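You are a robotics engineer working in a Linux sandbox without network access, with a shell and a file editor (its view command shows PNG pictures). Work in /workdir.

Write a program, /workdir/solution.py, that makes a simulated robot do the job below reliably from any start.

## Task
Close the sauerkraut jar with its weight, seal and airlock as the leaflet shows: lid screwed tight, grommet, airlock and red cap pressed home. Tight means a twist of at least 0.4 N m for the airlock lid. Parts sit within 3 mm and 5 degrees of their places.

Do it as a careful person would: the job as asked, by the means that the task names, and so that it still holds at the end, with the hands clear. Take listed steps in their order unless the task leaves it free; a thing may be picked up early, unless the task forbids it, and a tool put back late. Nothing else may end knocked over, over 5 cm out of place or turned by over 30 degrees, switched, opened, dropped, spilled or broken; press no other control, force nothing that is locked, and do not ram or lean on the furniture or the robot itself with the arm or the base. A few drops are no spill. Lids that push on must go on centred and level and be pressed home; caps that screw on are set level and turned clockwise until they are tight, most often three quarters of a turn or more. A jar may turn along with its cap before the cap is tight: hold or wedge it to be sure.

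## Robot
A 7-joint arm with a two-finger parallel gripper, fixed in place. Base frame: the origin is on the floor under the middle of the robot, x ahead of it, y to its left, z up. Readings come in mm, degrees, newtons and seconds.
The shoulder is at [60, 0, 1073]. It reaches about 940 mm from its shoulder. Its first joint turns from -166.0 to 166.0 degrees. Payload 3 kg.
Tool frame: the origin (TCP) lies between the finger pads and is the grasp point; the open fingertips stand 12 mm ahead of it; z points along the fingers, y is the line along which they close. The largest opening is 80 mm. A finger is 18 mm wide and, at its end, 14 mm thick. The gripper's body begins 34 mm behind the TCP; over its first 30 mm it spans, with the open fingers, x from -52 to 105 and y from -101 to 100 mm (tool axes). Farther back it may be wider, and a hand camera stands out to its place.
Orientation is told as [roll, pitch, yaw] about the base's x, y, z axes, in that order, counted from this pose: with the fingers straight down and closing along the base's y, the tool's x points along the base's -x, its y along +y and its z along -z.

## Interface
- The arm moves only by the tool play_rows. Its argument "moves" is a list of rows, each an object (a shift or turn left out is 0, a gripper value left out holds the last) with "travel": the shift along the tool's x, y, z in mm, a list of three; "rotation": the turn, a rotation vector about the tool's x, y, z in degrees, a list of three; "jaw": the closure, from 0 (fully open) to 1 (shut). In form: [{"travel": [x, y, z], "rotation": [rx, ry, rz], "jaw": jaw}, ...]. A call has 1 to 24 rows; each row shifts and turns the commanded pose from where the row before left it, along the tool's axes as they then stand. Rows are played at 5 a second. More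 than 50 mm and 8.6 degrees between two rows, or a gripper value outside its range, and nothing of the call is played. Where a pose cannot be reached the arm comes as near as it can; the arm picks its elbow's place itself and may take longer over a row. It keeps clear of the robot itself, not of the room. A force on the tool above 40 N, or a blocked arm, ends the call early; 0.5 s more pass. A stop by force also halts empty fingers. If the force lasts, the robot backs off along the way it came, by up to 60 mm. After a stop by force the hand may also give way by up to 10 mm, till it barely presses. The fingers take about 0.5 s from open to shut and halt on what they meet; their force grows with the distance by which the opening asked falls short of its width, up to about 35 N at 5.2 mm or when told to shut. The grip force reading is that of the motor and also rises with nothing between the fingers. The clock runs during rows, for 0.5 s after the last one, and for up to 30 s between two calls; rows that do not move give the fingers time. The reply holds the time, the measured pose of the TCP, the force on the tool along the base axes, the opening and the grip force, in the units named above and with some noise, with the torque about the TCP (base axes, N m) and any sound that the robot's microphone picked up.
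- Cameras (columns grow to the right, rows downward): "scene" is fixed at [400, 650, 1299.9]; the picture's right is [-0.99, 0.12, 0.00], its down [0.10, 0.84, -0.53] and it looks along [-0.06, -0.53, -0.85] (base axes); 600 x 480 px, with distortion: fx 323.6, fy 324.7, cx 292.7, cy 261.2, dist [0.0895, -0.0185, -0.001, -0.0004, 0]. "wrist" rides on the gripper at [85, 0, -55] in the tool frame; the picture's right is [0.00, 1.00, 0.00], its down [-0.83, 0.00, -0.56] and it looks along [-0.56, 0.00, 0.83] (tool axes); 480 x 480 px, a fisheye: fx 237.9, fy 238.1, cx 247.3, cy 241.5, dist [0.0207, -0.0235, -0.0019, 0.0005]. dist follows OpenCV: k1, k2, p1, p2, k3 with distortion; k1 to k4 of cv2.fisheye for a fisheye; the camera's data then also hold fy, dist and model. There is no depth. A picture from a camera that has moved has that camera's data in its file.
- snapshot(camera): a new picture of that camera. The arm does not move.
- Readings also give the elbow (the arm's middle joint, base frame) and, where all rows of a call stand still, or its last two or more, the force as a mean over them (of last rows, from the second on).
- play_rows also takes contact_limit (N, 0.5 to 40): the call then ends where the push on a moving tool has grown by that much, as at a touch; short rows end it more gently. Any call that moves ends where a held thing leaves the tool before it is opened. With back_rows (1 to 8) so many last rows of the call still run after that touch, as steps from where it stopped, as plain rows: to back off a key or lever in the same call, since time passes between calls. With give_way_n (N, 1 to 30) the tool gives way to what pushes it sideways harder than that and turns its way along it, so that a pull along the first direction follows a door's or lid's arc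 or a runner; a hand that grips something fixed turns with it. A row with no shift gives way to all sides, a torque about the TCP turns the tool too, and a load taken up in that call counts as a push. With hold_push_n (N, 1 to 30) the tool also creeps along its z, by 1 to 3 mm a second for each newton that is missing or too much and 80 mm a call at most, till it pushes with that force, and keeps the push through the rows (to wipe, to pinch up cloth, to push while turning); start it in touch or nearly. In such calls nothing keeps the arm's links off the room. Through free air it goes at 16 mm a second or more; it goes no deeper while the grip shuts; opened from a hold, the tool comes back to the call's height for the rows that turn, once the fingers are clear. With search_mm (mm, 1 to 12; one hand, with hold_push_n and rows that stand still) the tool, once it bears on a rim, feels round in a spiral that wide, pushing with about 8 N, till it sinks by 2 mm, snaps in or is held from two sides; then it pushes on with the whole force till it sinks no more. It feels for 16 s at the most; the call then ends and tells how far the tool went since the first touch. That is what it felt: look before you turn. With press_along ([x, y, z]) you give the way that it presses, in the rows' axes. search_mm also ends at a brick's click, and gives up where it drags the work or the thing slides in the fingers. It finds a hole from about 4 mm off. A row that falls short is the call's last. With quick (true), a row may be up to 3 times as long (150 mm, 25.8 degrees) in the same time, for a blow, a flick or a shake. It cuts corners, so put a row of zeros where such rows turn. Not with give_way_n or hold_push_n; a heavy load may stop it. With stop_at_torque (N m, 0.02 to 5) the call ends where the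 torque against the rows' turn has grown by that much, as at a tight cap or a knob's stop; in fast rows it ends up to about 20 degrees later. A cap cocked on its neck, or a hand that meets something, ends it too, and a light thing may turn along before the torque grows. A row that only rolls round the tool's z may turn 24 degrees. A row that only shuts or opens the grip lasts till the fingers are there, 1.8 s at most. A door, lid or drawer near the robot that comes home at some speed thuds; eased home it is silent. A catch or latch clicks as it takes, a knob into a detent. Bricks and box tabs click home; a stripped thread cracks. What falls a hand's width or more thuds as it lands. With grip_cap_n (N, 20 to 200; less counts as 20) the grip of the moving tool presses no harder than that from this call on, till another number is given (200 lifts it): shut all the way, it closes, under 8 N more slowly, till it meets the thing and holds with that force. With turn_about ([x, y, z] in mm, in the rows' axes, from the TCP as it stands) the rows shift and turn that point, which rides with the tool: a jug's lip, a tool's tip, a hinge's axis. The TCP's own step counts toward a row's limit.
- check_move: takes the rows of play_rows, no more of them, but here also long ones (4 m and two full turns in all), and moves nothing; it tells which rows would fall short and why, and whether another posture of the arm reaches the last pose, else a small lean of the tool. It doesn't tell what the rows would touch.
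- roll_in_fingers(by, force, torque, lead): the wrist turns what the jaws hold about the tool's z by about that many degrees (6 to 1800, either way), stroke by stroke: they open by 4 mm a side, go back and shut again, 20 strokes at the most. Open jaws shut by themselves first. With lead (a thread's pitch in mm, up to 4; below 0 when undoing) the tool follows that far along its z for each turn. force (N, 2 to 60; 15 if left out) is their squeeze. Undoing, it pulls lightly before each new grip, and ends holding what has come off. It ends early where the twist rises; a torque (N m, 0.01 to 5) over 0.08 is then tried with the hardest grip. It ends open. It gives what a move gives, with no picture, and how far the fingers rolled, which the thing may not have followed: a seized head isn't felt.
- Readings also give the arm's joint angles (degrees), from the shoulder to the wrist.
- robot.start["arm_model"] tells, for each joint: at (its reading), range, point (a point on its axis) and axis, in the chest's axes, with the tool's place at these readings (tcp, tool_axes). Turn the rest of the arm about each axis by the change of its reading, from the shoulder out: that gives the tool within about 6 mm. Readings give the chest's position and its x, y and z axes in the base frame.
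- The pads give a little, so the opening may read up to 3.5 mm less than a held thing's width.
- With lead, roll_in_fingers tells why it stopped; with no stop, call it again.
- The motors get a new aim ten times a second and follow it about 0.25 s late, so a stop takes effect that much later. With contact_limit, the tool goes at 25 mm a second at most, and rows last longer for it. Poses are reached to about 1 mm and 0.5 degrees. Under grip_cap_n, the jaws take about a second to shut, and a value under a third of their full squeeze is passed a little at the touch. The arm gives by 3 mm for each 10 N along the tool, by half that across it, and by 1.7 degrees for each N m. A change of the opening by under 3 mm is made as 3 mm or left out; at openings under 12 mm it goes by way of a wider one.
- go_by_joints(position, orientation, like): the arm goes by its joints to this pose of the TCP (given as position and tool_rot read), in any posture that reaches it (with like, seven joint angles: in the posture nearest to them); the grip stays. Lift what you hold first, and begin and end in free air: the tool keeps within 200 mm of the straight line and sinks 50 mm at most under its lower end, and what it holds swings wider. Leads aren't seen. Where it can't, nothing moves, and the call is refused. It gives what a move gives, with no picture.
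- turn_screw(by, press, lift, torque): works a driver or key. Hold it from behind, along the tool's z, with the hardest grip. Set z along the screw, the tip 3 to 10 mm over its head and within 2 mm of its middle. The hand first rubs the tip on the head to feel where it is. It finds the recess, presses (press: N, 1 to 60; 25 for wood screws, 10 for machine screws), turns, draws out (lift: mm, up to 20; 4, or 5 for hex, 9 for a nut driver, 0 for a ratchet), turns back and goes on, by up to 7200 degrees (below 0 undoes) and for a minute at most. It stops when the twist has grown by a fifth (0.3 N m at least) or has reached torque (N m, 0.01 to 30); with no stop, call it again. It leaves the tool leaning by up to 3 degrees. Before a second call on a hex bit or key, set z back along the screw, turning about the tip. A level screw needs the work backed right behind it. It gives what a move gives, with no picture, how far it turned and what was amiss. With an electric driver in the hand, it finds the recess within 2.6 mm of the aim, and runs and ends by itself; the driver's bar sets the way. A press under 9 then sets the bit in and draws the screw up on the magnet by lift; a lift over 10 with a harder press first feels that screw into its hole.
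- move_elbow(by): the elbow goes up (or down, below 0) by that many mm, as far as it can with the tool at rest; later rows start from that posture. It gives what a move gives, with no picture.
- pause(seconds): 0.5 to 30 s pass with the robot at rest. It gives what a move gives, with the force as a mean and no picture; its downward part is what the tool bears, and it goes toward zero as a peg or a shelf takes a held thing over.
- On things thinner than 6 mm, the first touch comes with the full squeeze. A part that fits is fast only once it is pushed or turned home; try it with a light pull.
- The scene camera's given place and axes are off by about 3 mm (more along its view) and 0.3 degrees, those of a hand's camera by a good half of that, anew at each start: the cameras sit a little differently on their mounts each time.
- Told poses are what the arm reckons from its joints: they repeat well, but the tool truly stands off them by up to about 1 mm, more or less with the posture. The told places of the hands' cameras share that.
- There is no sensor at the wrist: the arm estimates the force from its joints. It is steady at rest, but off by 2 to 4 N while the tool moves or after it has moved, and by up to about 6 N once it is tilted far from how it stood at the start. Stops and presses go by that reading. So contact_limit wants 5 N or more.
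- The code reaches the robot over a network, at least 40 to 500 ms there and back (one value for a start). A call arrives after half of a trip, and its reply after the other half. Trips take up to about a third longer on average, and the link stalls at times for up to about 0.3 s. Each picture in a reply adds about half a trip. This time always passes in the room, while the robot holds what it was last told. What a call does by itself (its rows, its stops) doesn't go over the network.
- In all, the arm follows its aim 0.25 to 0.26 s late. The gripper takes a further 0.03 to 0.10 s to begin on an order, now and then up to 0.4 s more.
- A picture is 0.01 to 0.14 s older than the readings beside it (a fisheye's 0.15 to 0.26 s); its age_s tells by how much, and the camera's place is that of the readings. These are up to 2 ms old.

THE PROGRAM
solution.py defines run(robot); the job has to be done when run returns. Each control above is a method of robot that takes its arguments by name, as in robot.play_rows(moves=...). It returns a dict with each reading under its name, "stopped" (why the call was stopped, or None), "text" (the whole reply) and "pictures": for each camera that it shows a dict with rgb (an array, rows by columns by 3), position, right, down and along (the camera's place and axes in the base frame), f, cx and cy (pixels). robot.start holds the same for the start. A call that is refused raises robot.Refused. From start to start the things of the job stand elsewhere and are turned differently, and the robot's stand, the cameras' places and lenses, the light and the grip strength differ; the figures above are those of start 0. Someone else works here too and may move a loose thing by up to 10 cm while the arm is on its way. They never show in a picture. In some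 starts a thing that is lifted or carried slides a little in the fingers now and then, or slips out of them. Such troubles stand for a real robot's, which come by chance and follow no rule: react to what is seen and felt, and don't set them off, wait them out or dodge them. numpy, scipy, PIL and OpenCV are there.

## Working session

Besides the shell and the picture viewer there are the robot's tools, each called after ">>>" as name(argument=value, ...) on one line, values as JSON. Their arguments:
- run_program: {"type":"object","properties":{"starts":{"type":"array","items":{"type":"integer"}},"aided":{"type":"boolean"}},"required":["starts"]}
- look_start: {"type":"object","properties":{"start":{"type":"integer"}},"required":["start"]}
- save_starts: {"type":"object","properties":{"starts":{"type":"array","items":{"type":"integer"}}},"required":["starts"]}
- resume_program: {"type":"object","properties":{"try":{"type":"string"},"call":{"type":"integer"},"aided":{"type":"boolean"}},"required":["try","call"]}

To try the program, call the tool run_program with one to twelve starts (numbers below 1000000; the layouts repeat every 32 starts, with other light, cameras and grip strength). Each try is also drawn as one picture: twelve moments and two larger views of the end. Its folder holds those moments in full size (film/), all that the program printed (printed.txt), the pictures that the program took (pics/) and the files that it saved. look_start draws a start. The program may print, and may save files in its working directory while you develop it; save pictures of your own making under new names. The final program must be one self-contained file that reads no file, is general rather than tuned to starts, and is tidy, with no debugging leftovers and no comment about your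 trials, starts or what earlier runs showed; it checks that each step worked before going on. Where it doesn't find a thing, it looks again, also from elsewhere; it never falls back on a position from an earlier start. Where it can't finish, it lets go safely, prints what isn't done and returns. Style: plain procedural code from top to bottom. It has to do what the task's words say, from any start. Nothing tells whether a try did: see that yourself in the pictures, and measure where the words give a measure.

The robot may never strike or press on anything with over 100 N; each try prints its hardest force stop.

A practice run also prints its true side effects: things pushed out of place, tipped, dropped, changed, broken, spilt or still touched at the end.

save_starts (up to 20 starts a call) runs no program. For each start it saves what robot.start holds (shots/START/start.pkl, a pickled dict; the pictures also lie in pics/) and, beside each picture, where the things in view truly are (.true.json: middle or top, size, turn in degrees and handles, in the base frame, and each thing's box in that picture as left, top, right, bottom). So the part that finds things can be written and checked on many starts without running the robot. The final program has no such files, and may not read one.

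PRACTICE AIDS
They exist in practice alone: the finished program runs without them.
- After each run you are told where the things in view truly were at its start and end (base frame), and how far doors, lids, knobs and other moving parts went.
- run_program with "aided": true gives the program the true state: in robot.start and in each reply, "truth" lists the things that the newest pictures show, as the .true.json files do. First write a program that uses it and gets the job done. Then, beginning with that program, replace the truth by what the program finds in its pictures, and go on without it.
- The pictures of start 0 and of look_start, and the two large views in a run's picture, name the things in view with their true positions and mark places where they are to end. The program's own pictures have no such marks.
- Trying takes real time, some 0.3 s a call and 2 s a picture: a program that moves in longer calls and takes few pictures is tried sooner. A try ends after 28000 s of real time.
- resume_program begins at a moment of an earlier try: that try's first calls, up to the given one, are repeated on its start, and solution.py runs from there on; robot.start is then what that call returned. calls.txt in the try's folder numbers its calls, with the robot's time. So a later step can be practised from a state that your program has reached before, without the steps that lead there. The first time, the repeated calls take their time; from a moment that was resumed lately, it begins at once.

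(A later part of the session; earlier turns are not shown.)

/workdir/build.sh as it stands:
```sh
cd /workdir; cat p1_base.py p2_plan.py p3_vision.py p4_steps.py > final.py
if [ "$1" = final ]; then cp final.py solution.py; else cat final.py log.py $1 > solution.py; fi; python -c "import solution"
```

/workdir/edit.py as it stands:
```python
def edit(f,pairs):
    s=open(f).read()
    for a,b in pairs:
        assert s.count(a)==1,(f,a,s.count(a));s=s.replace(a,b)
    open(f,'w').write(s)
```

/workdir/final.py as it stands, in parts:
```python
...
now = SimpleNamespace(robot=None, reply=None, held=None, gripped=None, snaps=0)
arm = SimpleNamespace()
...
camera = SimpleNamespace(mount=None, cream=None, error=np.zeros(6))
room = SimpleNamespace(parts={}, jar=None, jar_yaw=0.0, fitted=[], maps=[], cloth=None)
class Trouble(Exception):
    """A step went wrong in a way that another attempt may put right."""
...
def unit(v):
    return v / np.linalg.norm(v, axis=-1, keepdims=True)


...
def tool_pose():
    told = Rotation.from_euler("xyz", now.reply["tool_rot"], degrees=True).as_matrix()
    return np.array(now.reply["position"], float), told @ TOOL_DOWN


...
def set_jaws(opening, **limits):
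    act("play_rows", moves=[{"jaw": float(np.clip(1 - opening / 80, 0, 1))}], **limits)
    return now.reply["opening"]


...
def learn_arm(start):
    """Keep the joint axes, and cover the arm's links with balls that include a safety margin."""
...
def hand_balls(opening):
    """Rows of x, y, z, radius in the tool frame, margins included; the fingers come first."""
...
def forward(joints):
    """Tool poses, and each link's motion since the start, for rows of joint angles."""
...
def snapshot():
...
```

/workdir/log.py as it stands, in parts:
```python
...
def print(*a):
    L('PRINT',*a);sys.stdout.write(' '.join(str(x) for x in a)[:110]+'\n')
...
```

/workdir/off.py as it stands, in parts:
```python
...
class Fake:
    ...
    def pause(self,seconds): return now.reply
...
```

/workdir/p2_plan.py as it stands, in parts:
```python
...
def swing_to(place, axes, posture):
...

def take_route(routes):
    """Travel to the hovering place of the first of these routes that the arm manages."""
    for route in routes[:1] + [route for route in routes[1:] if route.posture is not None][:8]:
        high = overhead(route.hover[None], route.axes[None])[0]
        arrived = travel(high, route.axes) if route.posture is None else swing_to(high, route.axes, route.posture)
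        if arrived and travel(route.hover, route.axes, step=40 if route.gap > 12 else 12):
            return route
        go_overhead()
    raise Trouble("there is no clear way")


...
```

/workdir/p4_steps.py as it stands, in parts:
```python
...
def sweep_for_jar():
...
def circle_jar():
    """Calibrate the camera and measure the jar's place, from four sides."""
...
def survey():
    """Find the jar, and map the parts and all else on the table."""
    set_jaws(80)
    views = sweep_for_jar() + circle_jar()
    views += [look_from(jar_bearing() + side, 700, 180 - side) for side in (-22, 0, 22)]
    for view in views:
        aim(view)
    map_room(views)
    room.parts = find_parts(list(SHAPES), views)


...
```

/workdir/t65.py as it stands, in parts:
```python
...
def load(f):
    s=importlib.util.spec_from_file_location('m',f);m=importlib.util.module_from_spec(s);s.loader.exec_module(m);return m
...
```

View /workdir/tmp/m.png

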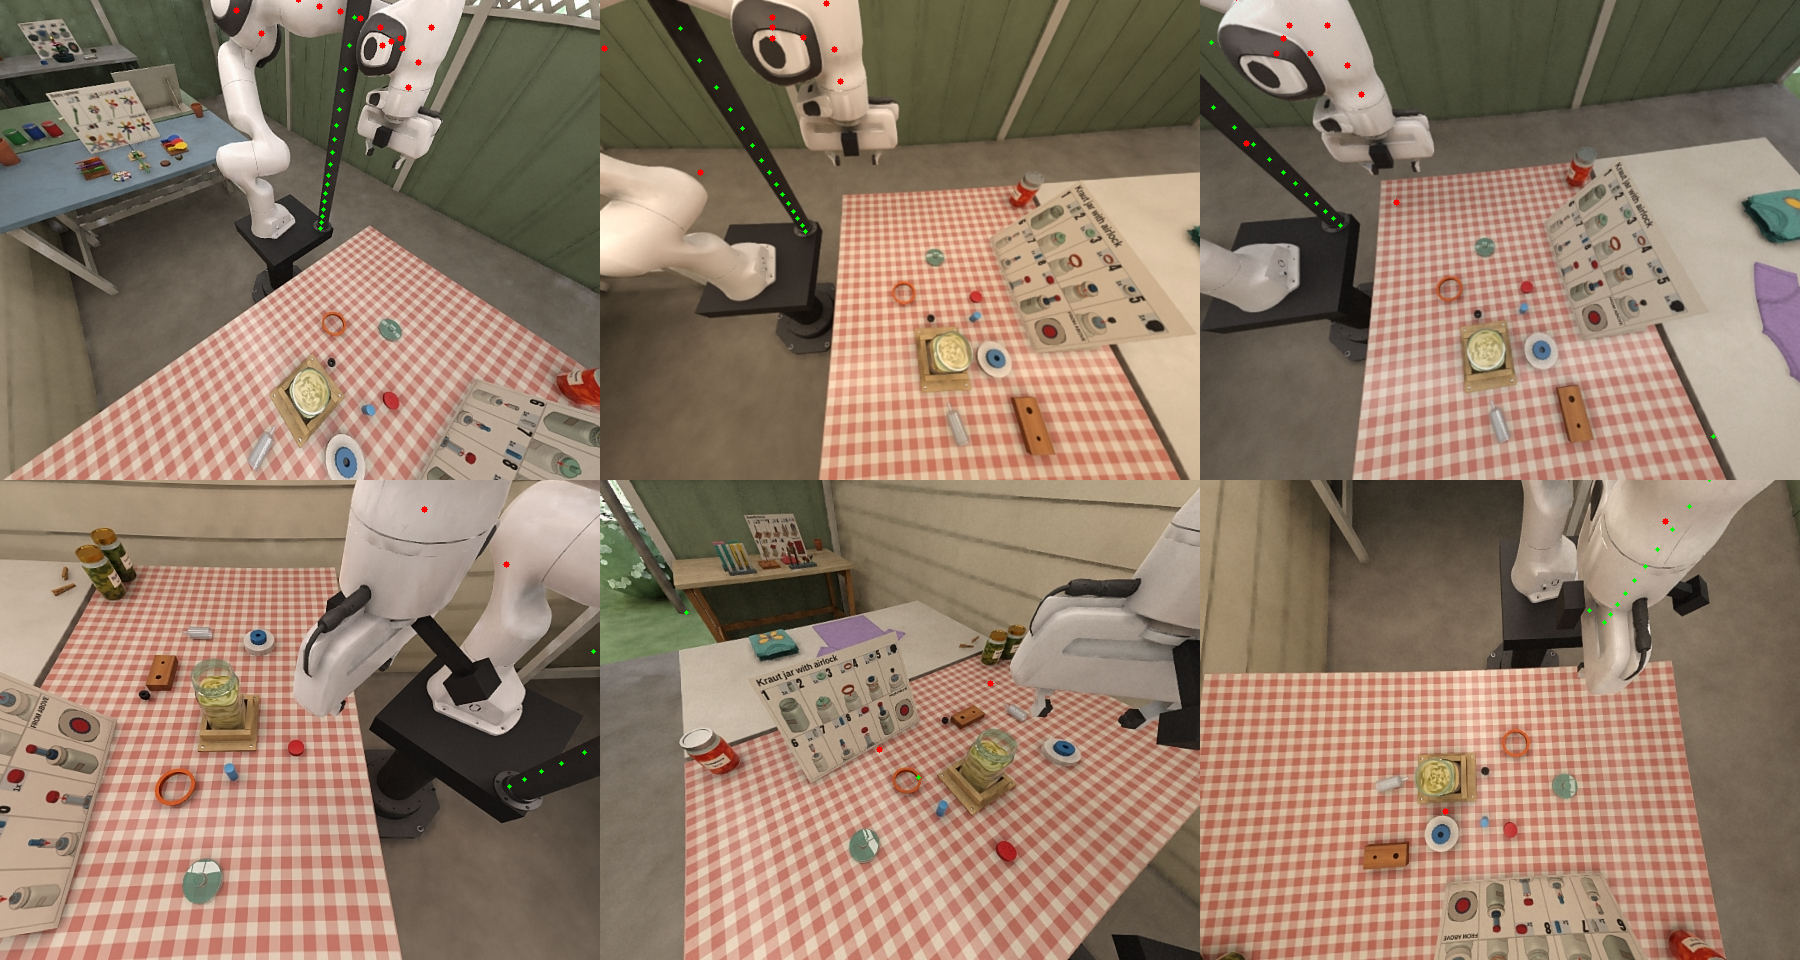

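```bash
cd /workdir && cat > snaps.py <<'E'
# snaps.py run first last : montage of the wrist pictures number first..last with their calls
import glob,json,sys
from PIL import Image,ImageDraw
run='runs/'+sys.argv[1];a,b=int(sys.argv[2]),int(sys.argv[3])
calls=[l.split() for l in open(run+'/calls.txt')]
snaps=[c for c in calls if c[3]=='snapshot']
pics=sorted(glob.glob(run+'/pics/*_wrist.json'))[1:]
sel=list(zip(snaps,pics))[a:b];n=4
W=Image.new('RGB',(480*n,480*((len(sel)+n-1)//n)))
for k,(c,p) in enumerate(sel):
    d=json.load(open(p)); print(a+k,c[0],c[1],p[-14:-5],d['position'])
    im=Image.open(p[:-4]+'png').convert('RGB');ImageDraw.Draw(im).text((5,5),f'{a+k} call {c[0]}')
    W.paste(im,(480*(k%n),480*(k//n)))
W.save('tmp/m.png')
E
python snaps.py 063_start38046 11 23; sed -n 55,125p runs/063_start38046/calls.txt | awk '{printf "%s %s %s| ", $1,$2,substr($4,1,4)} END {print ""}'
```

```text
11 49 101.6 063_wrist [474.1, 202.5, 926.5]
12 55 115.8 071_wrist [590.5, 319.1, 926.7]
13 62 133.9 080_wrist [598.5, 253.0, 877.9]
14 66 140.6 085_wrist [599.8, 253.6, 833.9]
15 76 158.3 097_wrist [668.2, 58.7, 1051.5]
16 81 169.8 103_wrist [509.9, 100.0, 1051.5]
17 87 181.1 110_wrist [511.7, 139.5, 1021.1]
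18 97 198.2 121_wrist [521.8, 142.1, 1051.0]
19 102 209.8 127_wrist [636.8, 26.5, 1052.0]
20 108 219.1 134_wrist [639.8, 39.8, 1026.4]
21 118 236.2 146_wrist [637.8, 26.7, 1051.4]
22 123 248.1 151_wrist [521.1, 142.2, 1051.2]
55 115.8 snap| 56 122.2 play| 57 124.3 play| 58 128.2 play| 59 130.5 play| 60 131.9 play| 61 133.4 paus| 62 133.9 snap| 63 137.2 play| 64 138.5 play| 65 139.9 paus| 66 140.6 snap| 67 143.1 play| 68 144.9 play| 69 147.0 play| 70 149.7 play| 71 151.1 play| 72 152.5 play| 73 154.9 play| 74 156.5 play| 75 157.9 paus| 76 158.3 snap| 77 160.1 play| 78 166.3 play| 79 167.9 play| 80 169.3 paus| 81 169.8 snap| 82 171.5 play| 83 174.3 play| 84 177.6 play| 85 179.1 play| 86 180.6 paus| 87 181.1 snap| 88 184.1 play| 89 185.5 play| 90 186.8 play| 91 188.8 play| 92 190.7 play| 93 192.1 play| 94 194.7 play| 95 196.4 play| 96 197.8 paus| 97 198.2 snap| 98 200.0 play| 99 206.2 play| 100 207.7 play| 101 209.2 paus| 102 209.8 snap| 103 211.6 play| 104 214.0 play| 105 215.7 play| 106 217.2 play| 107 218.7 paus| 108 219.1 snap| 109 222.2 play| 110 223.7 play| 111 225.2 play| 112 227.2 play| 113 229.0 play| 114 230.4 play| 115 232.8 play| 116 234.3 play| 117 235.8 paus| 118 236.2 snap| 119 238.1 play| 120 244.3 play| 121 246.0 play| 122 247.5 paus| 123 248.1 snap| 124 249.9 play| 125 253.4 play| 
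```

View /workdir/tmp/m.png

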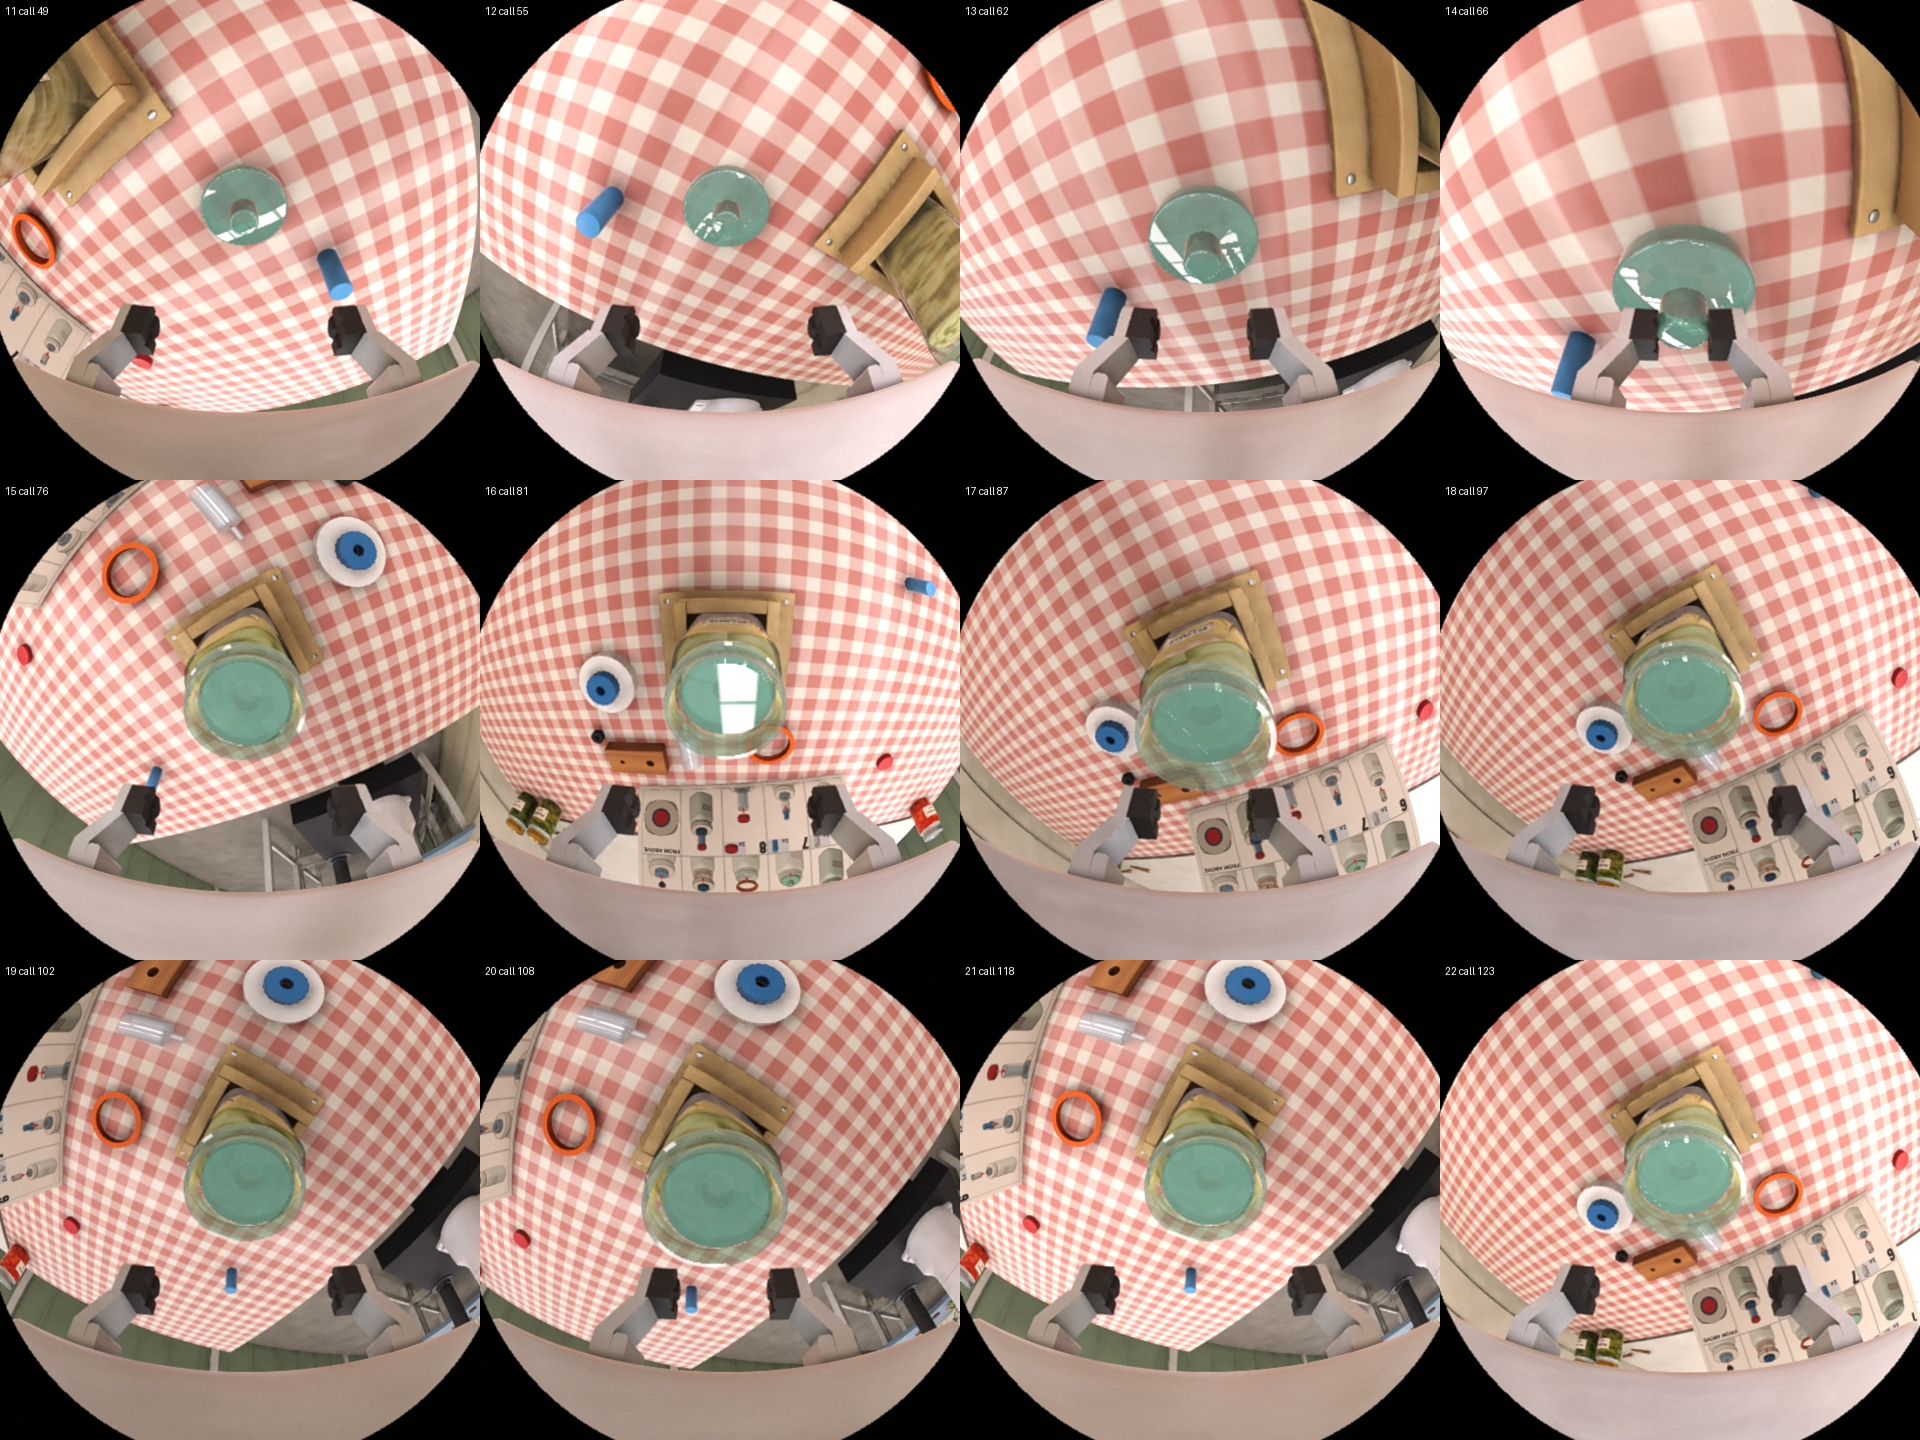

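```bash
cd /workdir && for r in 063_start42030 063_start43022 063_start40014; do echo $r; awk 'NR>=140 && NR<=205 {d=$2-p; printf "%s:%s(%.1f) ", $1,substr($4,1,2),d} {p=$2} END {print ""}' runs/$r/calls.txt; done
```

```text
063_start42030
140:pl(0.8) 141:pl(3.0) 142:pl(1.6) 143:pa(1.0) 144:sn(0.1) 145:pl(1.2) 146:pl(1.4) 147:pl(5.1) 148:pl(1.7) 149:pa(1.1) 150:sn(0.1) 151:pl(6.1) 152:pl(1.4) 153:pl(31.0) 154:pl(5.4) 155:pl(0.7) 156:pl(0.8) 157:pl(2.6) 158:pl(2.2) 159:pl(0.9) 160:pl(2.4) 161:pl(1.3) 162:pl(2.0) 163:pl(0.8) 164:pl(3.6) 165:pl(1.7) 166:pa(1.1) 167:sn(0.1) 168:pl(1.2) 169:pl(1.7) 170:go(7.2) 171:pl(2.1) 172:pa(1.1) 173:sn(0.1) 174:pl(5.9) 175:pl(1.8) 176:go(26.1) 177:pl(5.4) 178:pl(0.8) 179:pl(2.8) 180:pl(1.6) 181:pl(3.8) 182:pl(2.3) 183:pl(1.4) 184:pl(1.9) 185:pl(0.8) 186:pl(2.3) 187:pl(2.1) 188:pa(1.1) 189:sn(0.1) 190:pl(1.2) 191:pl(2.0) 192:go(6.3) 193:pl(1.9) 194:pa(1.1) 195:sn(0.0) 196:pl(5.1) 197:pl(1.8) 198:pl(4.4) 199:pl(5.3) 200:pl(0.8) 201:pl(1.0) 202:pa(1.1) 203:sn(0.1) 204:pl(2.6) 205:pl(1.4) 
063_start43022
140:pl(0.9) 141:pl(5.8) 142:pl(1.8) 143:pa(1.3) 144:sn(0.2) 145:pl(1.5) 146:pl(1.7) 147:pl(4.6) 148:pl(1.9) 149:pa(1.2) 150:sn(0.3) 151:pl(6.7) 152:pl(1.7) 153:pl(27.9) 154:pl(5.6) 155:pl(1.0) 156:pl(0.9) 157:pl(2.7) 158:pl(2.3) 159:pl(1.1) 160:pl(2.5) 161:pl(1.4) 162:pl(2.1) 163:pl(1.0) 164:go(7.0) 165:pl(2.2) 166:pa(1.2) 167:sn(0.2) 168:pl(1.5) 169:pl(2.0) 170:pl(5.2) 171:pl(1.6) 172:pa(1.3) 173:sn(0.2) 174:pl(5.7) 175:pl(1.3) 176:pl(28.5) 177:pl(6.3) 178:pl(1.0) 179:pl(2.5) 180:pl(1.8) 181:pl(3.9) 182:pl(2.5) 183:pl(1.4) 184:pl(2.3) 185:pl(0.9) 186:pl(2.3) 187:pl(1.9) 188:pa(1.3) 189:sn(0.3) 190:pl(1.5) 191:pl(1.5) 192:pl(6.0) 193:pl(2.0) 194:pa(1.3) 195:sn(0.2) 196:pl(5.3) 197:pl(1.9) 198:pl(7.8) 199:pl(5.5) 200:pl(0.9) 201:pl(1.2) 202:pa(1.2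) 203:sn(0.3) 204:pl(3.1) 205:pl(1.5) 
063_start40014
140:pl(5.5) 141:pl(1.8) 142:pa(1.1) 143:sn(0.1) 144:pl(1.5) 145:pl(1.5) 146:pl(4.3) 147:pl(1.7) 148:pa(1.1) 149:sn(0.2) 150:pl(6.3) 151:pl(1.5) 152:pl(31.0) 153:pl(5.5) 154:pl(0.8) 155:pl(0.9) 156:pl(2.4) 157:pl(2.2) 158:pl(1.1) 159:pl(2.4) 160:pl(1.3) 161:pl(2.1) 162:pl(0.8) 163:pl(3.6) 164:pl(1.8) 165:pa(1.2) 166:sn(0.1) 167:pl(1.4) 168:pl(1.4) 169:pl(4.5) 170:pl(1.8) 171:pa(1.2) 172:sn(0.1) 173:pl(6.3) 174:pl(1.7) 175:go(27.9) 176:pl(5.2) 177:pl(1.3) 178:pl(2.7) 179:pl(1.5) 180:pl(1.6) 181:pl(2.5) 182:pl(1.3) 183:pl(1.9) 184:pl(1.2) 185:pl(2.2) 186:pl(1.7) 187:pa(1.1) 188:sn(0.2) 189:pl(1.3) 190:pl(1.5) 191:pl(5.1) 192:pl(1.8) 193:pa(1.2) 194:sn(0.1) 195:pl(6.1) 196:pl(1.6) 197:go(27.3) 198:pl(5.1) 199:pl(0.8) 200:pl(2.7) 201:pl(1.4) 202:pl(5.4) 203:pl(0.9) 204:pl(2.5) 205:pl(1.2) 
```

```bash
cd /workdir && for r in 063_start42030 063_start43022; do echo $r; awk 'NR>=203 && NR<=250 {d=$2-p; printf "%s:%s(%.1f) ", $1,substr($4,1,2),d} {p=$2} END {print ""}' runs/$r/calls.txt; done; python snaps.py 063_start42030 24 36
```

```text
063_start42030
203:sn(0.1) 204:pl(2.6) 205:pl(1.4) 206:pl(1.3) 207:pl(2.0) 208:pl(0.9) 209:pl(2.4) 210:pl(2.0) 211:pa(1.1) 212:sn(0.1) 213:pl(1.2) 214:pl(1.9) 215:go(6.2) 216:pl(1.9) 217:pa(1.1) 218:sn(0.1) 219:pl(4.2) 220:pl(1.7) 221:pl(17.8) 222:pl(2.0) 223:pl(0.8) 224:pl(2.3) 225:pl(1.8) 226:pl(1.8) 227:pl(2.3) 228:pl(1.2) 229:pl(1.8) 230:pl(0.8) 231:pl(2.5) 232:pl(1.9) 233:pa(1.1) 234:sn(0.1) 235:pl(1.2) 236:pl(1.6) 237:go(7.3) 238:pl(2.1) 239:pa(1.1) 240:sn(0.1) 241:pl(4.6) 242:pl(1.8) 243:pl(3.2) 244:pl(2.3) 245:pl(1.0) 246:pa(1.1) 247:sn(0.0) 248:pl(2.5) 249:pl(1.5) 250:pa(1.0) 
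063_start43022
203:sn(0.3) 204:pl(3.1) 205:pl(1.5) 206:pl(1.3) 207:pl(2.4) 208:pl(1.1) 209:pl(2.3) 210:pl(1.9) 211:pa(1.2) 212:sn(0.2) 213:pl(1.5) 214:pl(1.6) 215:pl(5.8) 216:pl(2.1) 217:pa(1.2) 218:sn(0.3) 219:pl(6.0) 220:pl(1.9) 221:go(19.3) 222:pl(2.2) 223:pl(1.3) 224:pl(2.8) 225:pl(1.6) 226:pl(1.7) 227:pl(2.6) 228:pl(1.3) 229:pl(2.0) 230:pl(1.3) 231:pl(2.4) 232:pl(2.1) 233:pa(1.3) 234:sn(0.2) 235:pl(1.5) 236:pl(1.8) 237:go(7.3) 238:pl(2.3) 239:pa(1.3) 240:sn(0.2) 241:pl(5.9) 242:pl(1.9) 243:pl(3.9) 244:pl(2.4) 245:pl(1.1) 246:pa(1.3) 247:sn(0.2) 248:pl(2.7) 249:pl(1.6) 250:pa(1.3) 
24 144 225.7 171_wrist [375.0, 819.7, 989.7]
25 150 236.3 178_wrist [430.0, 676.8, 946.2]
26 167 300.4 197_wrist [268.3, 733.9, 945.5]
27 173 313.8 204_wrist [407.0, 836.9, 940.0]
28 189 374.0 222_wrist [323.9, 858.1, 940.8]
29 195 386.5 228_wrist [242.3, 714.2, 897.2]
30 203 406.1 237_wrist [254.7, 731.1, 825.7]
31 212 419.9 247_wrist [242.2, 714.6, 897.0]
32 218 432.3 253_wrist [322.8, 857.9, 941.3]
33 234 476.4 271_wrist [304.0, 846.0, 940.6]
34 240 489.8 278_wrist [149.0, 734.0, 860.2]
35 247 503.8 285_wrist [236.7, 728.2, 852.4]
```

View /workdir/tmp/m.png

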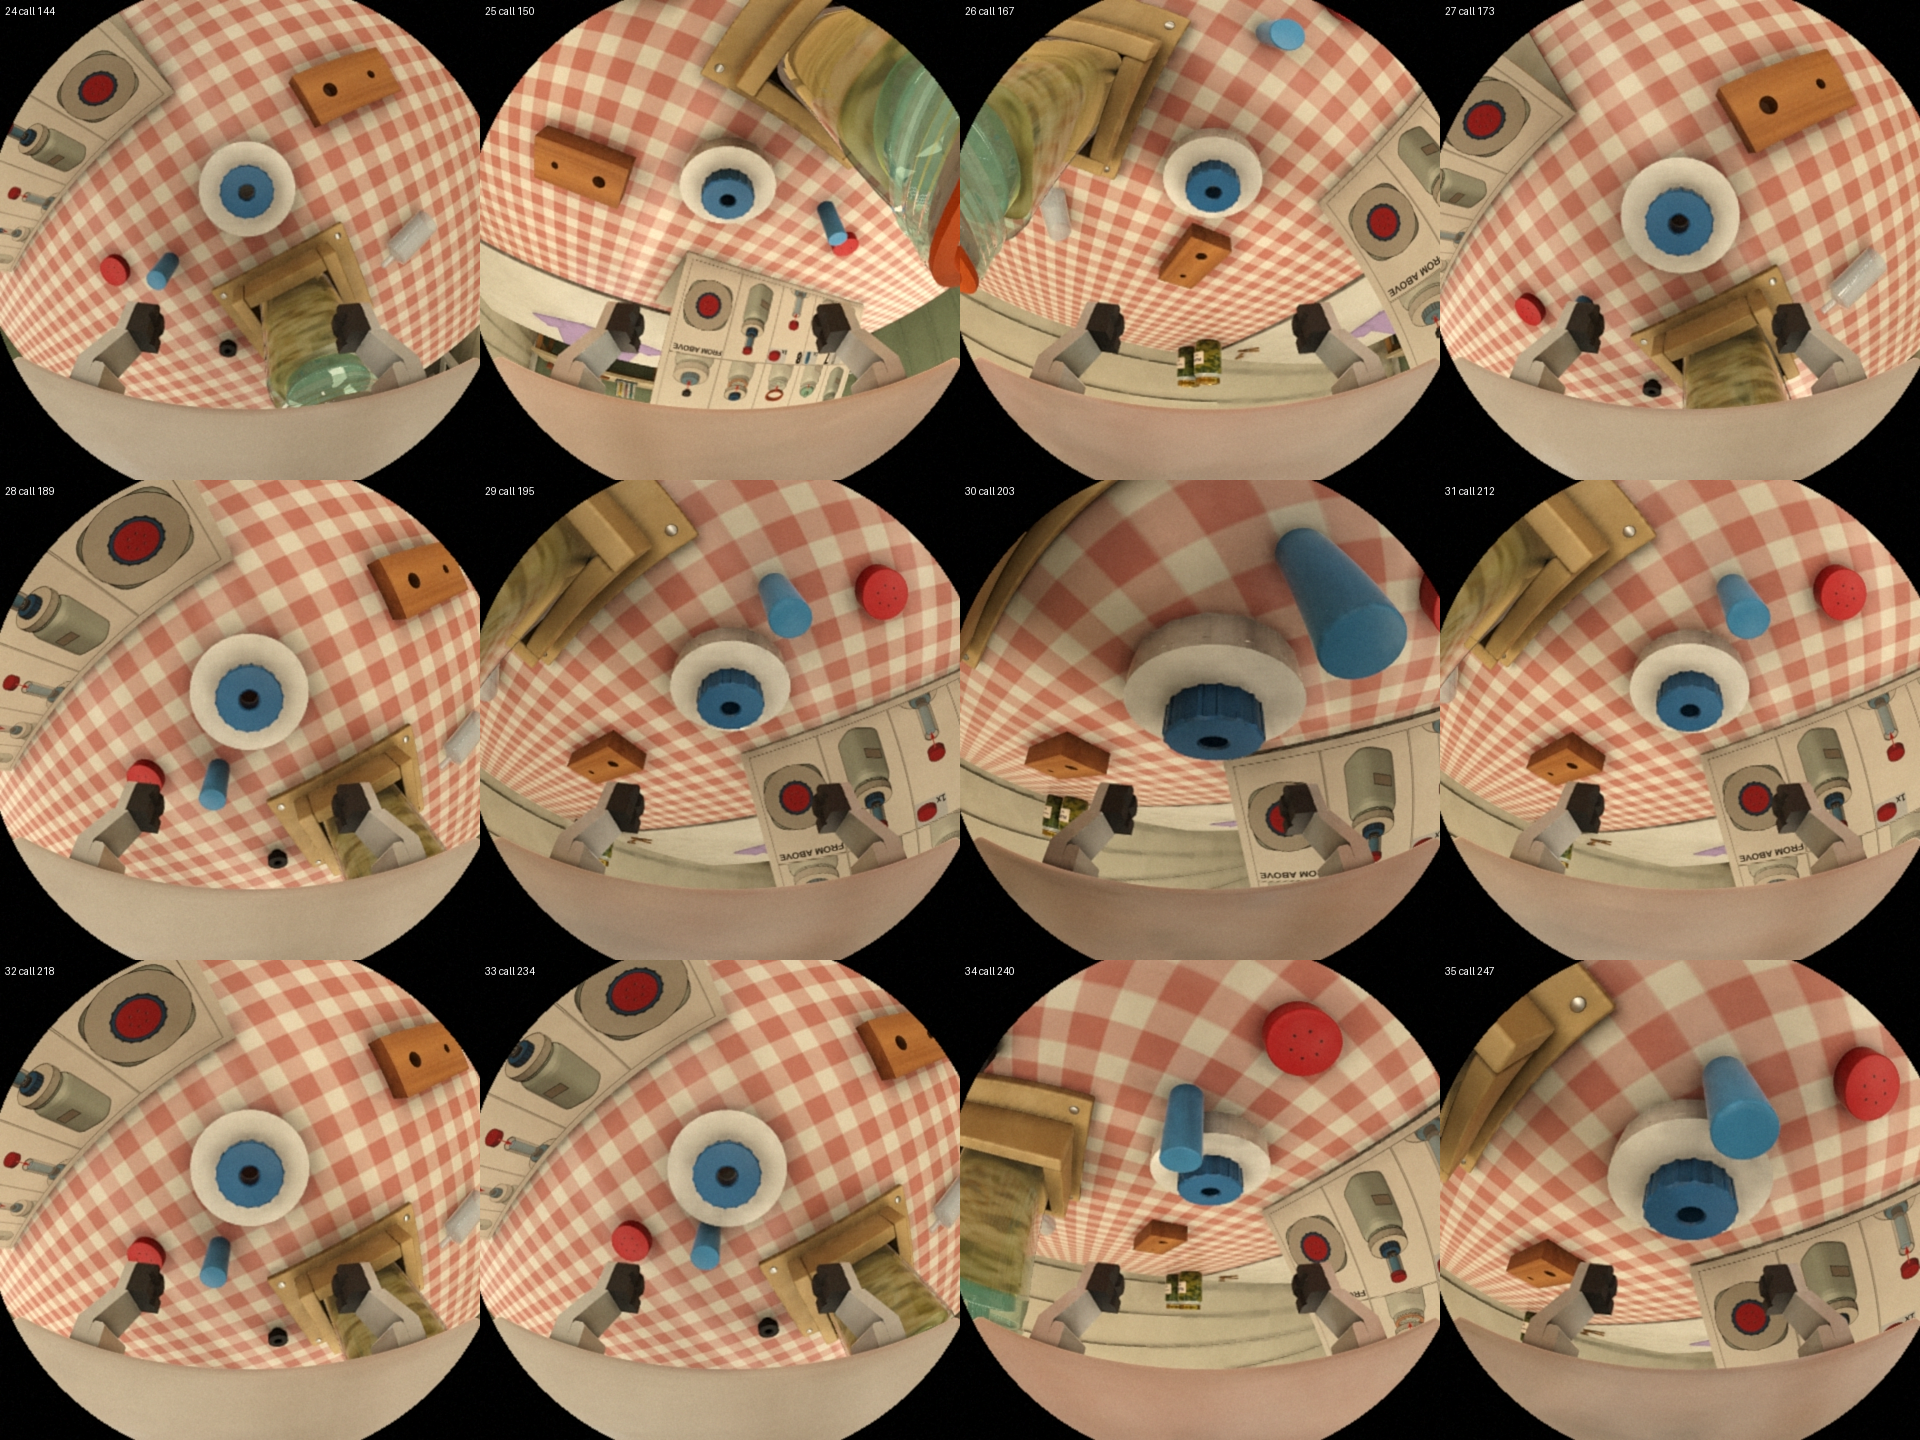

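```bash
cd /workdir && cat > solution.py <<'E'
def run(robot):
    print(robot.start["text"][:1000].replace("\n", " | "))
    r = robot.pause(seconds=1)
    print(r["text"][:200].replace("\n", " | "))
    robot.snapshot(camera="wrist")
    robot.snapshot(camera="scene")
E
```

```text
(no output)
```

>>> resume_program(try="063_start42030", call=204, aided=true)

```text
start 42030: the program ran to its end; ended at 411 s after 3 calls; force stops 0; side effects: kj lid is still touched; picture: runs/067_start42030/film.png
truly, at the start (base frame, mm): glass pickling weight middle [8.0, 681.0, 758.0], turned -169.0 degrees; jar seal middle [143.0, 551.0, 746.0], turned -59.0 degrees; airlock float middle [243.0, 770.0, 765.0], turned -74.0 degrees; airlock lid middle [362.0, 796.0, 758.0], turned 176.0 degrees; rubber grommet middle [237.0, 631.0, 749.0], turned -41.0 degrees; airlock body middle [500.0, 652.0, 757.0], turned -166.0 degrees; airlock cap middle [171.0, 797.0, 746.0], turned -91.0 degrees; sauerkraut jar middle [350.0, 645.0, 832.0], turned 0.0 degrees
truly, at the end (base frame, mm): glass pickling weight middle [350.0, 646.0, 884.0], turned 161.0 degrees; jar seal middle [351.0, 644.0, 912.0], turned -58.0 degrees; airlock float middle [243.0, 770.0, 765.0], turned -74.0 degrees; airlock lid middle [306.0, 823.0, 758.0], turned 177.0 degrees; rubber grommet middle [237.0, 631.0, 749.0], turned -41.0 degrees; airlock body middle [500.0, 652.0, 757.0], turned -166.0 degrees; airlock cap middle [171.0, 797.0, 746.0], turned -91.0 degrees; sauerkraut jar middle [350.0, 645.0, 832.0], turned 0.0 degrees; drying block middle [510.0, 845.0, 752.0], turned 0.0 degrees; airlock leaflet middle [138.0, 1014.0, 873.0], turned 2.0 degrees
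clock: 408.7 | position: [302.7, 817.5, 776.1] | tool_rot: [-1.9, -26.0, 61.8] | ft_force: [-1.7, -0.9, 2.4] | torque: [-0.11, -0.1, 0.12] | opening: 67.0 | finger_force: 0.1 | joint angles: [85.7, 75.7, -21.0, 51.8, 17.5, 30.5, 9.9] | elbow: [114.0, 322.1, 1077.3] | joints allow a turn about the tool's z of: [120.0, -240.0] | chest position: [-0.0, -0.1, 1073.0] | chest axes: [[1.0, 0.0, 0.0], [0.0, 1.0, 0.0], [0.0, 0.0, 1.0]] | stopped in row 9: the force on the tool changed by as much as was asked; the commanded pose now lies on the row's line, as far along as the tool got
clock: 410.2 | position: [302.6, 817.6, 776.2] | tool_rot: [-2.0, -26.0, 61.8] | ft_force: [-1.6, -0.9, 1.7] | mean force: [-1.64, -0.88, 1.91] | torque: [-0.1, -0.12, 0.13] | opening: 67.0 | finger_force: 0.0 | join
```

>>> resume_program(try="063_start43022", call=204, aided=true)

```text
start 43022: the program ran to its end; ended at 454 s after 3 calls; force stops 0; side effects: kj lid is still touched; picture: runs/068_start43022/film.png
truly, at the start (base frame, mm): glass pickling weight middle [8.0, 681.0, 758.0], turned -169.0 degrees; jar seal middle [143.0, 551.0, 746.0], turned -59.0 degrees; airlock float middle [243.0, 770.0, 765.0], turned -74.0 degrees; airlock lid middle [362.0, 796.0, 758.0], turned 176.0 degrees; rubber grommet middle [237.0, 631.0, 749.0], turned -41.0 degrees; airlock body middle [500.0, 652.0, 757.0], turned -166.0 degrees; airlock cap middle [171.0, 797.0, 746.0], turned -91.0 degrees; sauerkraut jar middle [350.0, 645.0, 832.0], turned 0.0 degrees
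truly, at the end (base frame, mm): glass pickling weight middle [350.0, 645.0, 884.0], turned 161.0 degrees; jar seal middle [349.0, 645.0, 912.0], turned -60.0 degrees; airlock float middle [243.0, 770.0, 765.0], turned -74.0 degrees; airlock lid middle [297.0, 806.0, 758.0], turned 176.0 degrees; rubber grommet middle [237.0, 631.0, 749.0], turned -41.0 degrees; airlock body middle [500.0, 652.0, 757.0], turned -166.0 degrees; airlock cap middle [171.0, 797.0, 746.0], turned -91.0 degrees; sauerkraut jar middle [350.0, 645.0, 832.0], turned 0.0 degrees; drying block middle [510.0, 845.0, 752.0], turned 0.0 degrees; airlock leaflet middle [138.0, 1014.0, 873.0], turned 2.0 degrees
clock: 451.8 | position: [296.0, 804.4, 774.5] | tool_rot: [0.0, -17.3, 62.4] | ft_force: [-1.1, 0.4, -1.5] | torque: [0.13, -0.09, 0.0] | opening: 66.6 | finger_force: 0.0 | joint angles: [81.0, 74.0, -13.3, 49.5, 12.0, 40.7, 8.7] | elbow: [129.8, 319.0, 1083.1] | joints allow a turn about the tool's z of: [120.0, -230.0] | chest position: [-0.1, -0.1, 1072.9] | chest axes: [[1.0, 0.0, 0.0], [0.0, 1.0, 0.0], [0.0, 0.0, 1.0]] | stopped in row 10: the force on the tool changed by as much as was asked; the commanded pose now lies on the row's line, as far along as the tool got
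clock: 453.5 | position: [295.9, 803.0, 774.7] | tool_rot: [-0.1, -17.3, 62.5] | ft_force: [-0.9, 0.9, -2.7] | mean force: [-0.95, 0.74, -2.28] | torque: [0.06, -0.04, -0.02] | opening: 66.6 | finger_force: 0.1 | joi
```

>>> save_starts(starts=[60014,60046,60078,60110,60142,60174,60206,60238,60270,60302,60334,60366,60398,60430,60462,60494,60526,60558,60590,60622])

```text
shots/60014: start.pkl, pics/000_scene.true.json, pics/000_wrist.true.json
shots/60046: start.pkl, pics/000_scene.true.json, pics/000_wrist.true.json
shots/60078: start.pkl, pics/000_scene.true.json, pics/000_wrist.true.json
shots/60110: start.pkl, pics/000_scene.true.json, pics/000_wrist.true.json
shots/60142: start.pkl, pics/000_scene.true.json, pics/000_wrist.true.json
shots/60174: start.pkl, pics/000_scene.true.json, pics/000_wrist.true.json
shots/60206: start.pkl, pics/000_scene.true.json, pics/000_wrist.true.json
shots/60238: start.pkl, pics/000_scene.true.json, pics/000_wrist.true.json
shots/60270: start.pkl, pics/000_scene.true.json, pics/000_wrist.true.json
shots/60302: start.pkl, pics/000_scene.true.json, pics/000_wrist.true.json
shots/60334: start.pkl, pics/000_scene.true.json, pics/000_wrist.true.json
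shots/60366: start.pkl, pics/000_scene.true.json, pics/000_wrist.true.json
shots/60398: start.pkl, pics/000_scene.true.json, pics/000_wrist.true.json
shots/60430: start.pkl, pics/000_scene.true.json, pics/000_wrist.true.json
shots/60462: start.pkl, pics/000_scene.true.json, pics/000_wrist.true.json
shots/60494: start.pkl, pics/000_scene.true.json, pics/000_wrist.true.json
shots/60526: start.pkl, pics/000_scene.true.json, pics/000_wrist.true.json
shots/60558: start.pkl, pics/000_scene.true.json, pics/000_wrist.true.json
shots/60590: start.pkl, pics/000_scene.true.json, pics/000_wrist.true.json
shots/60622: start.pkl, pics/000_scene.true.json, pics/000_wrist.true.json
```

>>> save_starts(starts=[61006,61038,61070,61102,61134,61166,61198,61230,61262,61294,61326,61358,61390,61422,61454,61486,61518,61550,61582,61614])

```text
shots/61006: start.pkl, pics/000_scene.true.json, pics/000_wrist.true.json
shots/61038: start.pkl, pics/000_scene.true.json, pics/000_wrist.true.json
shots/61070: start.pkl, pics/000_scene.true.json, pics/000_wrist.true.json
shots/61102: start.pkl, pics/000_scene.true.json, pics/000_wrist.true.json
shots/61134: start.pkl, pics/000_scene.true.json, pics/000_wrist.true.json
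shots/61166: start.pkl, pics/000_scene.true.json, pics/000_wrist.true.json
shots/61198: start.pkl, pics/000_scene.true.json, pics/000_wrist.true.json
shots/61230: start.pkl, pics/000_scene.true.json, pics/000_wrist.true.json
shots/61262: start.pkl, pics/000_scene.true.json, pics/000_wrist.true.json
shots/61294: start.pkl, pics/000_scene.true.json, pics/000_wrist.true.json
shots/61326: start.pkl, pics/000_scene.true.json, pics/000_wrist.true.json
shots/61358: start.pkl, pics/000_scene.true.json, pics/000_wrist.true.json
shots/61390: start.pkl, pics/000_scene.true.json, pics/000_wrist.true.json
shots/61422: start.pkl, pics/000_scene.true.json, pics/000_wrist.true.json
shots/61454: start.pkl, pics/000_scene.true.json, pics/000_wrist.true.json
shots/61486: start.pkl, pics/000_scene.true.json, pics/000_wrist.true.json
shots/61518: start.pkl, pics/000_scene.true.json, pics/000_wrist.true.json
shots/61550: start.pkl, pics/000_scene.true.json, pics/000_wrist.true.json
shots/61582: start.pkl, pics/000_scene.true.json, pics/000_wrist.true.json
shots/61614: start.pkl, pics/000_scene.true.json, pics/000_wrist.true.json
```

```bash
cd /workdir
python - <<'E'
import pickle,glob,numpy as np
rows=[]
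for f in glob.glob('/workdir/shots/6????/start.pkl'):
    s=int(f.split('/')[-2]);d=pickle.load(open(f,'rb'));p=np.array(d['position'])
    rows.append((round(np.degrees(np.arctan2(p[1],p[0]-60))),s,p.round().tolist(),np.round(d['joint angles']).tolist(),np.round(d['elbow']).tolist()))
rows.sort(reverse=True)
for r in rows[:10]:print(*r)
print([r[0] for r in rows])
E
```

```text
125 61422 [-192.0, 363.0, 1063.0] [55.0, -41.0, 62.0, 136.0, 38.0, 70.0, 95.0] [-101.0, -102.0, 1338.0]
125 60046 [-197.0, 360.0, 1146.0] [62.0, -38.0, 52.0, 128.0, 29.0, 79.0, 101.0] [-69.0, -103.0, 1355.0]
123 61294 [-177.0, 371.0, 1113.0] [58.0, -38.0, 54.0, 132.0, 31.0, 75.0, 97.0] [-79.0, -98.0, 1352.0]
123 60014 [-182.0, 368.0, 1119.0] [58.0, -38.0, 54.0, 131.0, 31.0, 76.0, 97.0] [-80.0, -101.0, 1350.0]
122 61358 [-171.0, 373.0, 1050.0] [54.0, -38.0, 61.0, 138.0, 36.0, 67.0, 93.0] [-95.0, -90.0, 1346.0]
121 61486 [-169.0, 374.0, 1062.0] [53.0, -40.0, 61.0, 137.0, 36.0, 70.0, 93.0] [-100.0, -94.0, 1342.0]
118 60494 [-178.0, 451.0, 1148.0] [124.0, -9.0, -5.0, 118.0, -1.0, 72.0, 118.0] [49.0, 30.0, 1398.0]
111 61454 [-96.0, 416.0, 1053.0] [91.0, -18.0, 18.0, 139.0, 6.0, 57.0, 105.0] [34.0, -21.0, 1398.0]
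110 61166 [-108.0, 473.0, 1113.0] [66.0, -13.0, 41.0, 123.0, 9.0, 67.0, 102.0] [7.0, 14.0, 1395.0]
110 60622 [-109.0, 475.0, 1148.0] [64.0, -14.0, 42.0, 118.0, 10.0, 72.0, 102.0] [3.0, 9.0, 1394.0]
[125, 125, 123, 123, 122, 121, 118, 111, 110, 110, 108, 105, 103, 97, 96, 95, 95, 94, 92, 92, 90, 89, 78, 75, 74, 73, 73, 71, 65, 65, 64, 60, 52, 51, 50, 43, 35, 35, 33, 33]
```

```bash
cd /workdir && cat > t68.py <<'E'
import pickle,numpy as np
import final as m
mast=np.array([-150,175])
def clear(J):
    places,axes,links=m.forward(J)
    pts=np.stack([links[l][0]@c+links[l][1] for l,c,_ in m.arm.balls],axis=1)
    g=(np.linalg.norm(pts[...,:2]-mast,axis=-1)-[r-10 for _,_,r in m.arm.balls]).min(axis=1)
    b=m.hand_balls(80);hp=places[:,None]+b[:,:3]@axes.swapaxes(1,2)
    h=(np.linalg.norm(hp[...,:2]-mast,axis=-1)-b[:,3]).min(axis=1)
    u=m.unit(places[-1]-places[0]);d=places-places[0]
    return int(np.minimum(g,h)[2:].min()-20),int(np.linalg.norm(d-(d@u)[:,None]*u,axis=1).max()),int(places[:,2].min()-min(places[0,2],places[-1,2]))
for away,fold,b0 in((30,[-55,0,110,0,125,0],160),(50,[-55,0,110,0,125,0],160),(50,[-60,0,110,0,130,0],160),(50,[-65,0,115,0,130,0],160),(50,[-60,30,110,0,130,0],160)):
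  print(away,fold)
  for s in (41006,61422,60046,61358):
    d=pickle.load(open(f'shots/{s}/start.pkl','rb'));m.learn_arm(d)
    j=np.array(d['joint angles']);W=[j,j+[away,0,0,0,0,0,0],np.array([b0,*fold]),np.array([70,*fold]),np.array([70,-15,0,125,0,70,0])]
    print('  ',s,[clear(a+np.linspace(0,1,30)[:,None]*(b-a)) for a,b in zip(W,W[1:])])
  print('  ',m.forward(np.array(W,float))[0].round().tolist())
E
python t68.py
```

```text
30 [-55, 0, 110, 0, 125, 0]
   41006 [(-2, 14, 0), (48, 76, 0), (51, 42, 0), (105, 47, 0)]
   61422 [(25, 15, 0), (53, 105, 0), (52, 42, 0), (105, 47, 0)]
   60046 [(21, 15, 0), (51, 79, 0), (52, 42, 0), (105, 47, 0)]
   61358 [(14, 14, 0), (48, 108, 0), (52, 42, 0), (105, 47, 0)]
   [[-172.0, 373.0, 1050.0], [-327.0, 207.0, 1050.0], [-75.0, 49.0, 1403.0], [109.0, 135.0, 1403.0], [222.0, 446.0, 1139.0]]
50 [-55, 0, 110, 0, 125, 0]
   41006 [(-2, 39, 0), (54, 57, 0), (51, 42, 0), (105, 47, 0)]
   61422 [(25, 41, 0), (55, 85, 0), (52, 42, 0), (105, 47, 0)]
   60046 [(21, 41, 0), (55, 59, 0), (52, 42, 0), (105, 47, 0)]
   61358 [(20, 41, 0), (53, 88, 0), (52, 42, 0), (105, 47, 0)]
   [[-172.0, 373.0, 1050.0], [-375.0, 62.0, 1050.0], [-75.0, 49.0, 1403.0], [109.0, 135.0, 1403.0], [222.0, 446.0, 1139.0]]
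50 [-60, 0, 110, 0, 130, 0]
   41006 [(-2, 39, 0), (85, 64, 0), (97, 28, 0), (105, 57, 0)]
   61422 [(25, 41, 0), (91, 92, 0), (97, 28, 0), (105, 57, 0)]
   60046 [(21, 41, 0), (89, 66, 0), (98, 28, 0), (105, 57, 0)]
   61358 [(20, 41, 0), (85, 96, 0), (98, 28, 0), (105, 57, 0)]
   [[-172.0, 373.0, 1050.0], [-375.0, 62.0, 1050.0], [-31.0, 33.0, 1405.0], [93.0, 91.0, 1405.0], [222.0, 446.0, 1139.0]]
50 [-65, 0, 115, 0, 130, 0]
   41006 [(-2, 39, 0), (97, 63, 0), (112, 22, 0), (105, 59, 0)]
   61422 [(25, 41, 0), (103, 90, 0), (112, 22, 0), (105, 59, 0)]
   60046 [(21, 41, 0), (101, 66, 0), (112, 22, 0), (105, 59, 0)]
   61358 [(20, 41, 0), (96, 93, 0), (112, 22, 0), (105, 59, 0)]
   [[-172.0, 373.0, 1050.0], [-375.0, 62.0, 1050.0], [-13.0, 27.0, 1384.0], [87.0, 73.0, 1384.0], [222.0, 446.0, 1139.0]]
50 [-60, 30, 110, 0, 130, 0]
   41006 [(-2, 39, 0), (166, 57, 0), (-38, 53, 0), (-64, 69, 0)]
   61422 [(25, 41, 0), (190, 78, 0), (-38, 53, 0), (-64, 69, 0)]
   60046 [(21, 41, 0), (184, 59, 0), (-38, 53, 0), (-64, 69, 0)]
   61358 [(20, 41, 0), (173, 83, 0), (-38, 53, 0), (-64, 69, 0)]
   [[-172.0, 373.0, 1050.0], [-375.0, 62.0, 1050.0], [-67.0, -133.0, 1366.0], [-73.0, 127.0, 1366.0], [222.0, 446.0, 1139.0]]
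```

```bash
cd /workdir && python - <<'E'
from edit import edit
edit('p2_plan.py',[('''def take_route(routes):''','''def take_posture(joints):
    places, axes, _ = forward(np.array([joints], float))
    return swing_to(places[0], axes[0], np.array(joints, float))


def come_to_front():
    """Bring round a hand that starts behind the shoulder. If the camera's mast is in the way, pass inside it."""
    x, y, _ = tool_pose()[0] - arm.points[0]
    side = np.sign(y)
    ready = [70 * side, -15, 0, 125, 0, 70, 0]
    if x < 0 and not take_posture(ready):
        away = np.add(now.reply["joint angles"], [35 * side, 0, 0, 0, 0, 0, 0])
        folded = [[bearing * side, -60, 0, 110, 0, 130, 0] for bearing in (160, 70)]
        if not all(take_posture(joints) for joints in (away, *folded, ready)):
            raise Trouble("the arm cannot get round the camera's mast")


def take_route(routes):''')])
edit('p4_steps.py',[('''    set_jaws(80)
    views = sweep_for_jar() + circle_jar()''','''    set_jaws(80)
    come_to_front()
    views = sweep_for_jar() + circle_jar()''')])
E
cat > ex8.py <<'E'

_tp=take_posture
def take_posture(j):
    r=_tp(j);sys.stdout.write(f"{r} {np.round(now.reply['joint angles']).astype(int)} F{np.round(now.reply['ft_force'])}; ");return r
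def run(robot):
    now.robot, now.reply = robot, robot.start
    learn_arm(robot.start)
    place, axes = tool_pose()
    camera.mount = (robot.start["pictures"]["wrist"]["position"] - place) @ axes
    try:set_jaws(80);come_to_front();sweep_for_jar();print(room.jar)
    except Trouble as e:print(e)
E
sh build.sh ex8.py
```

```text
(no output)
```

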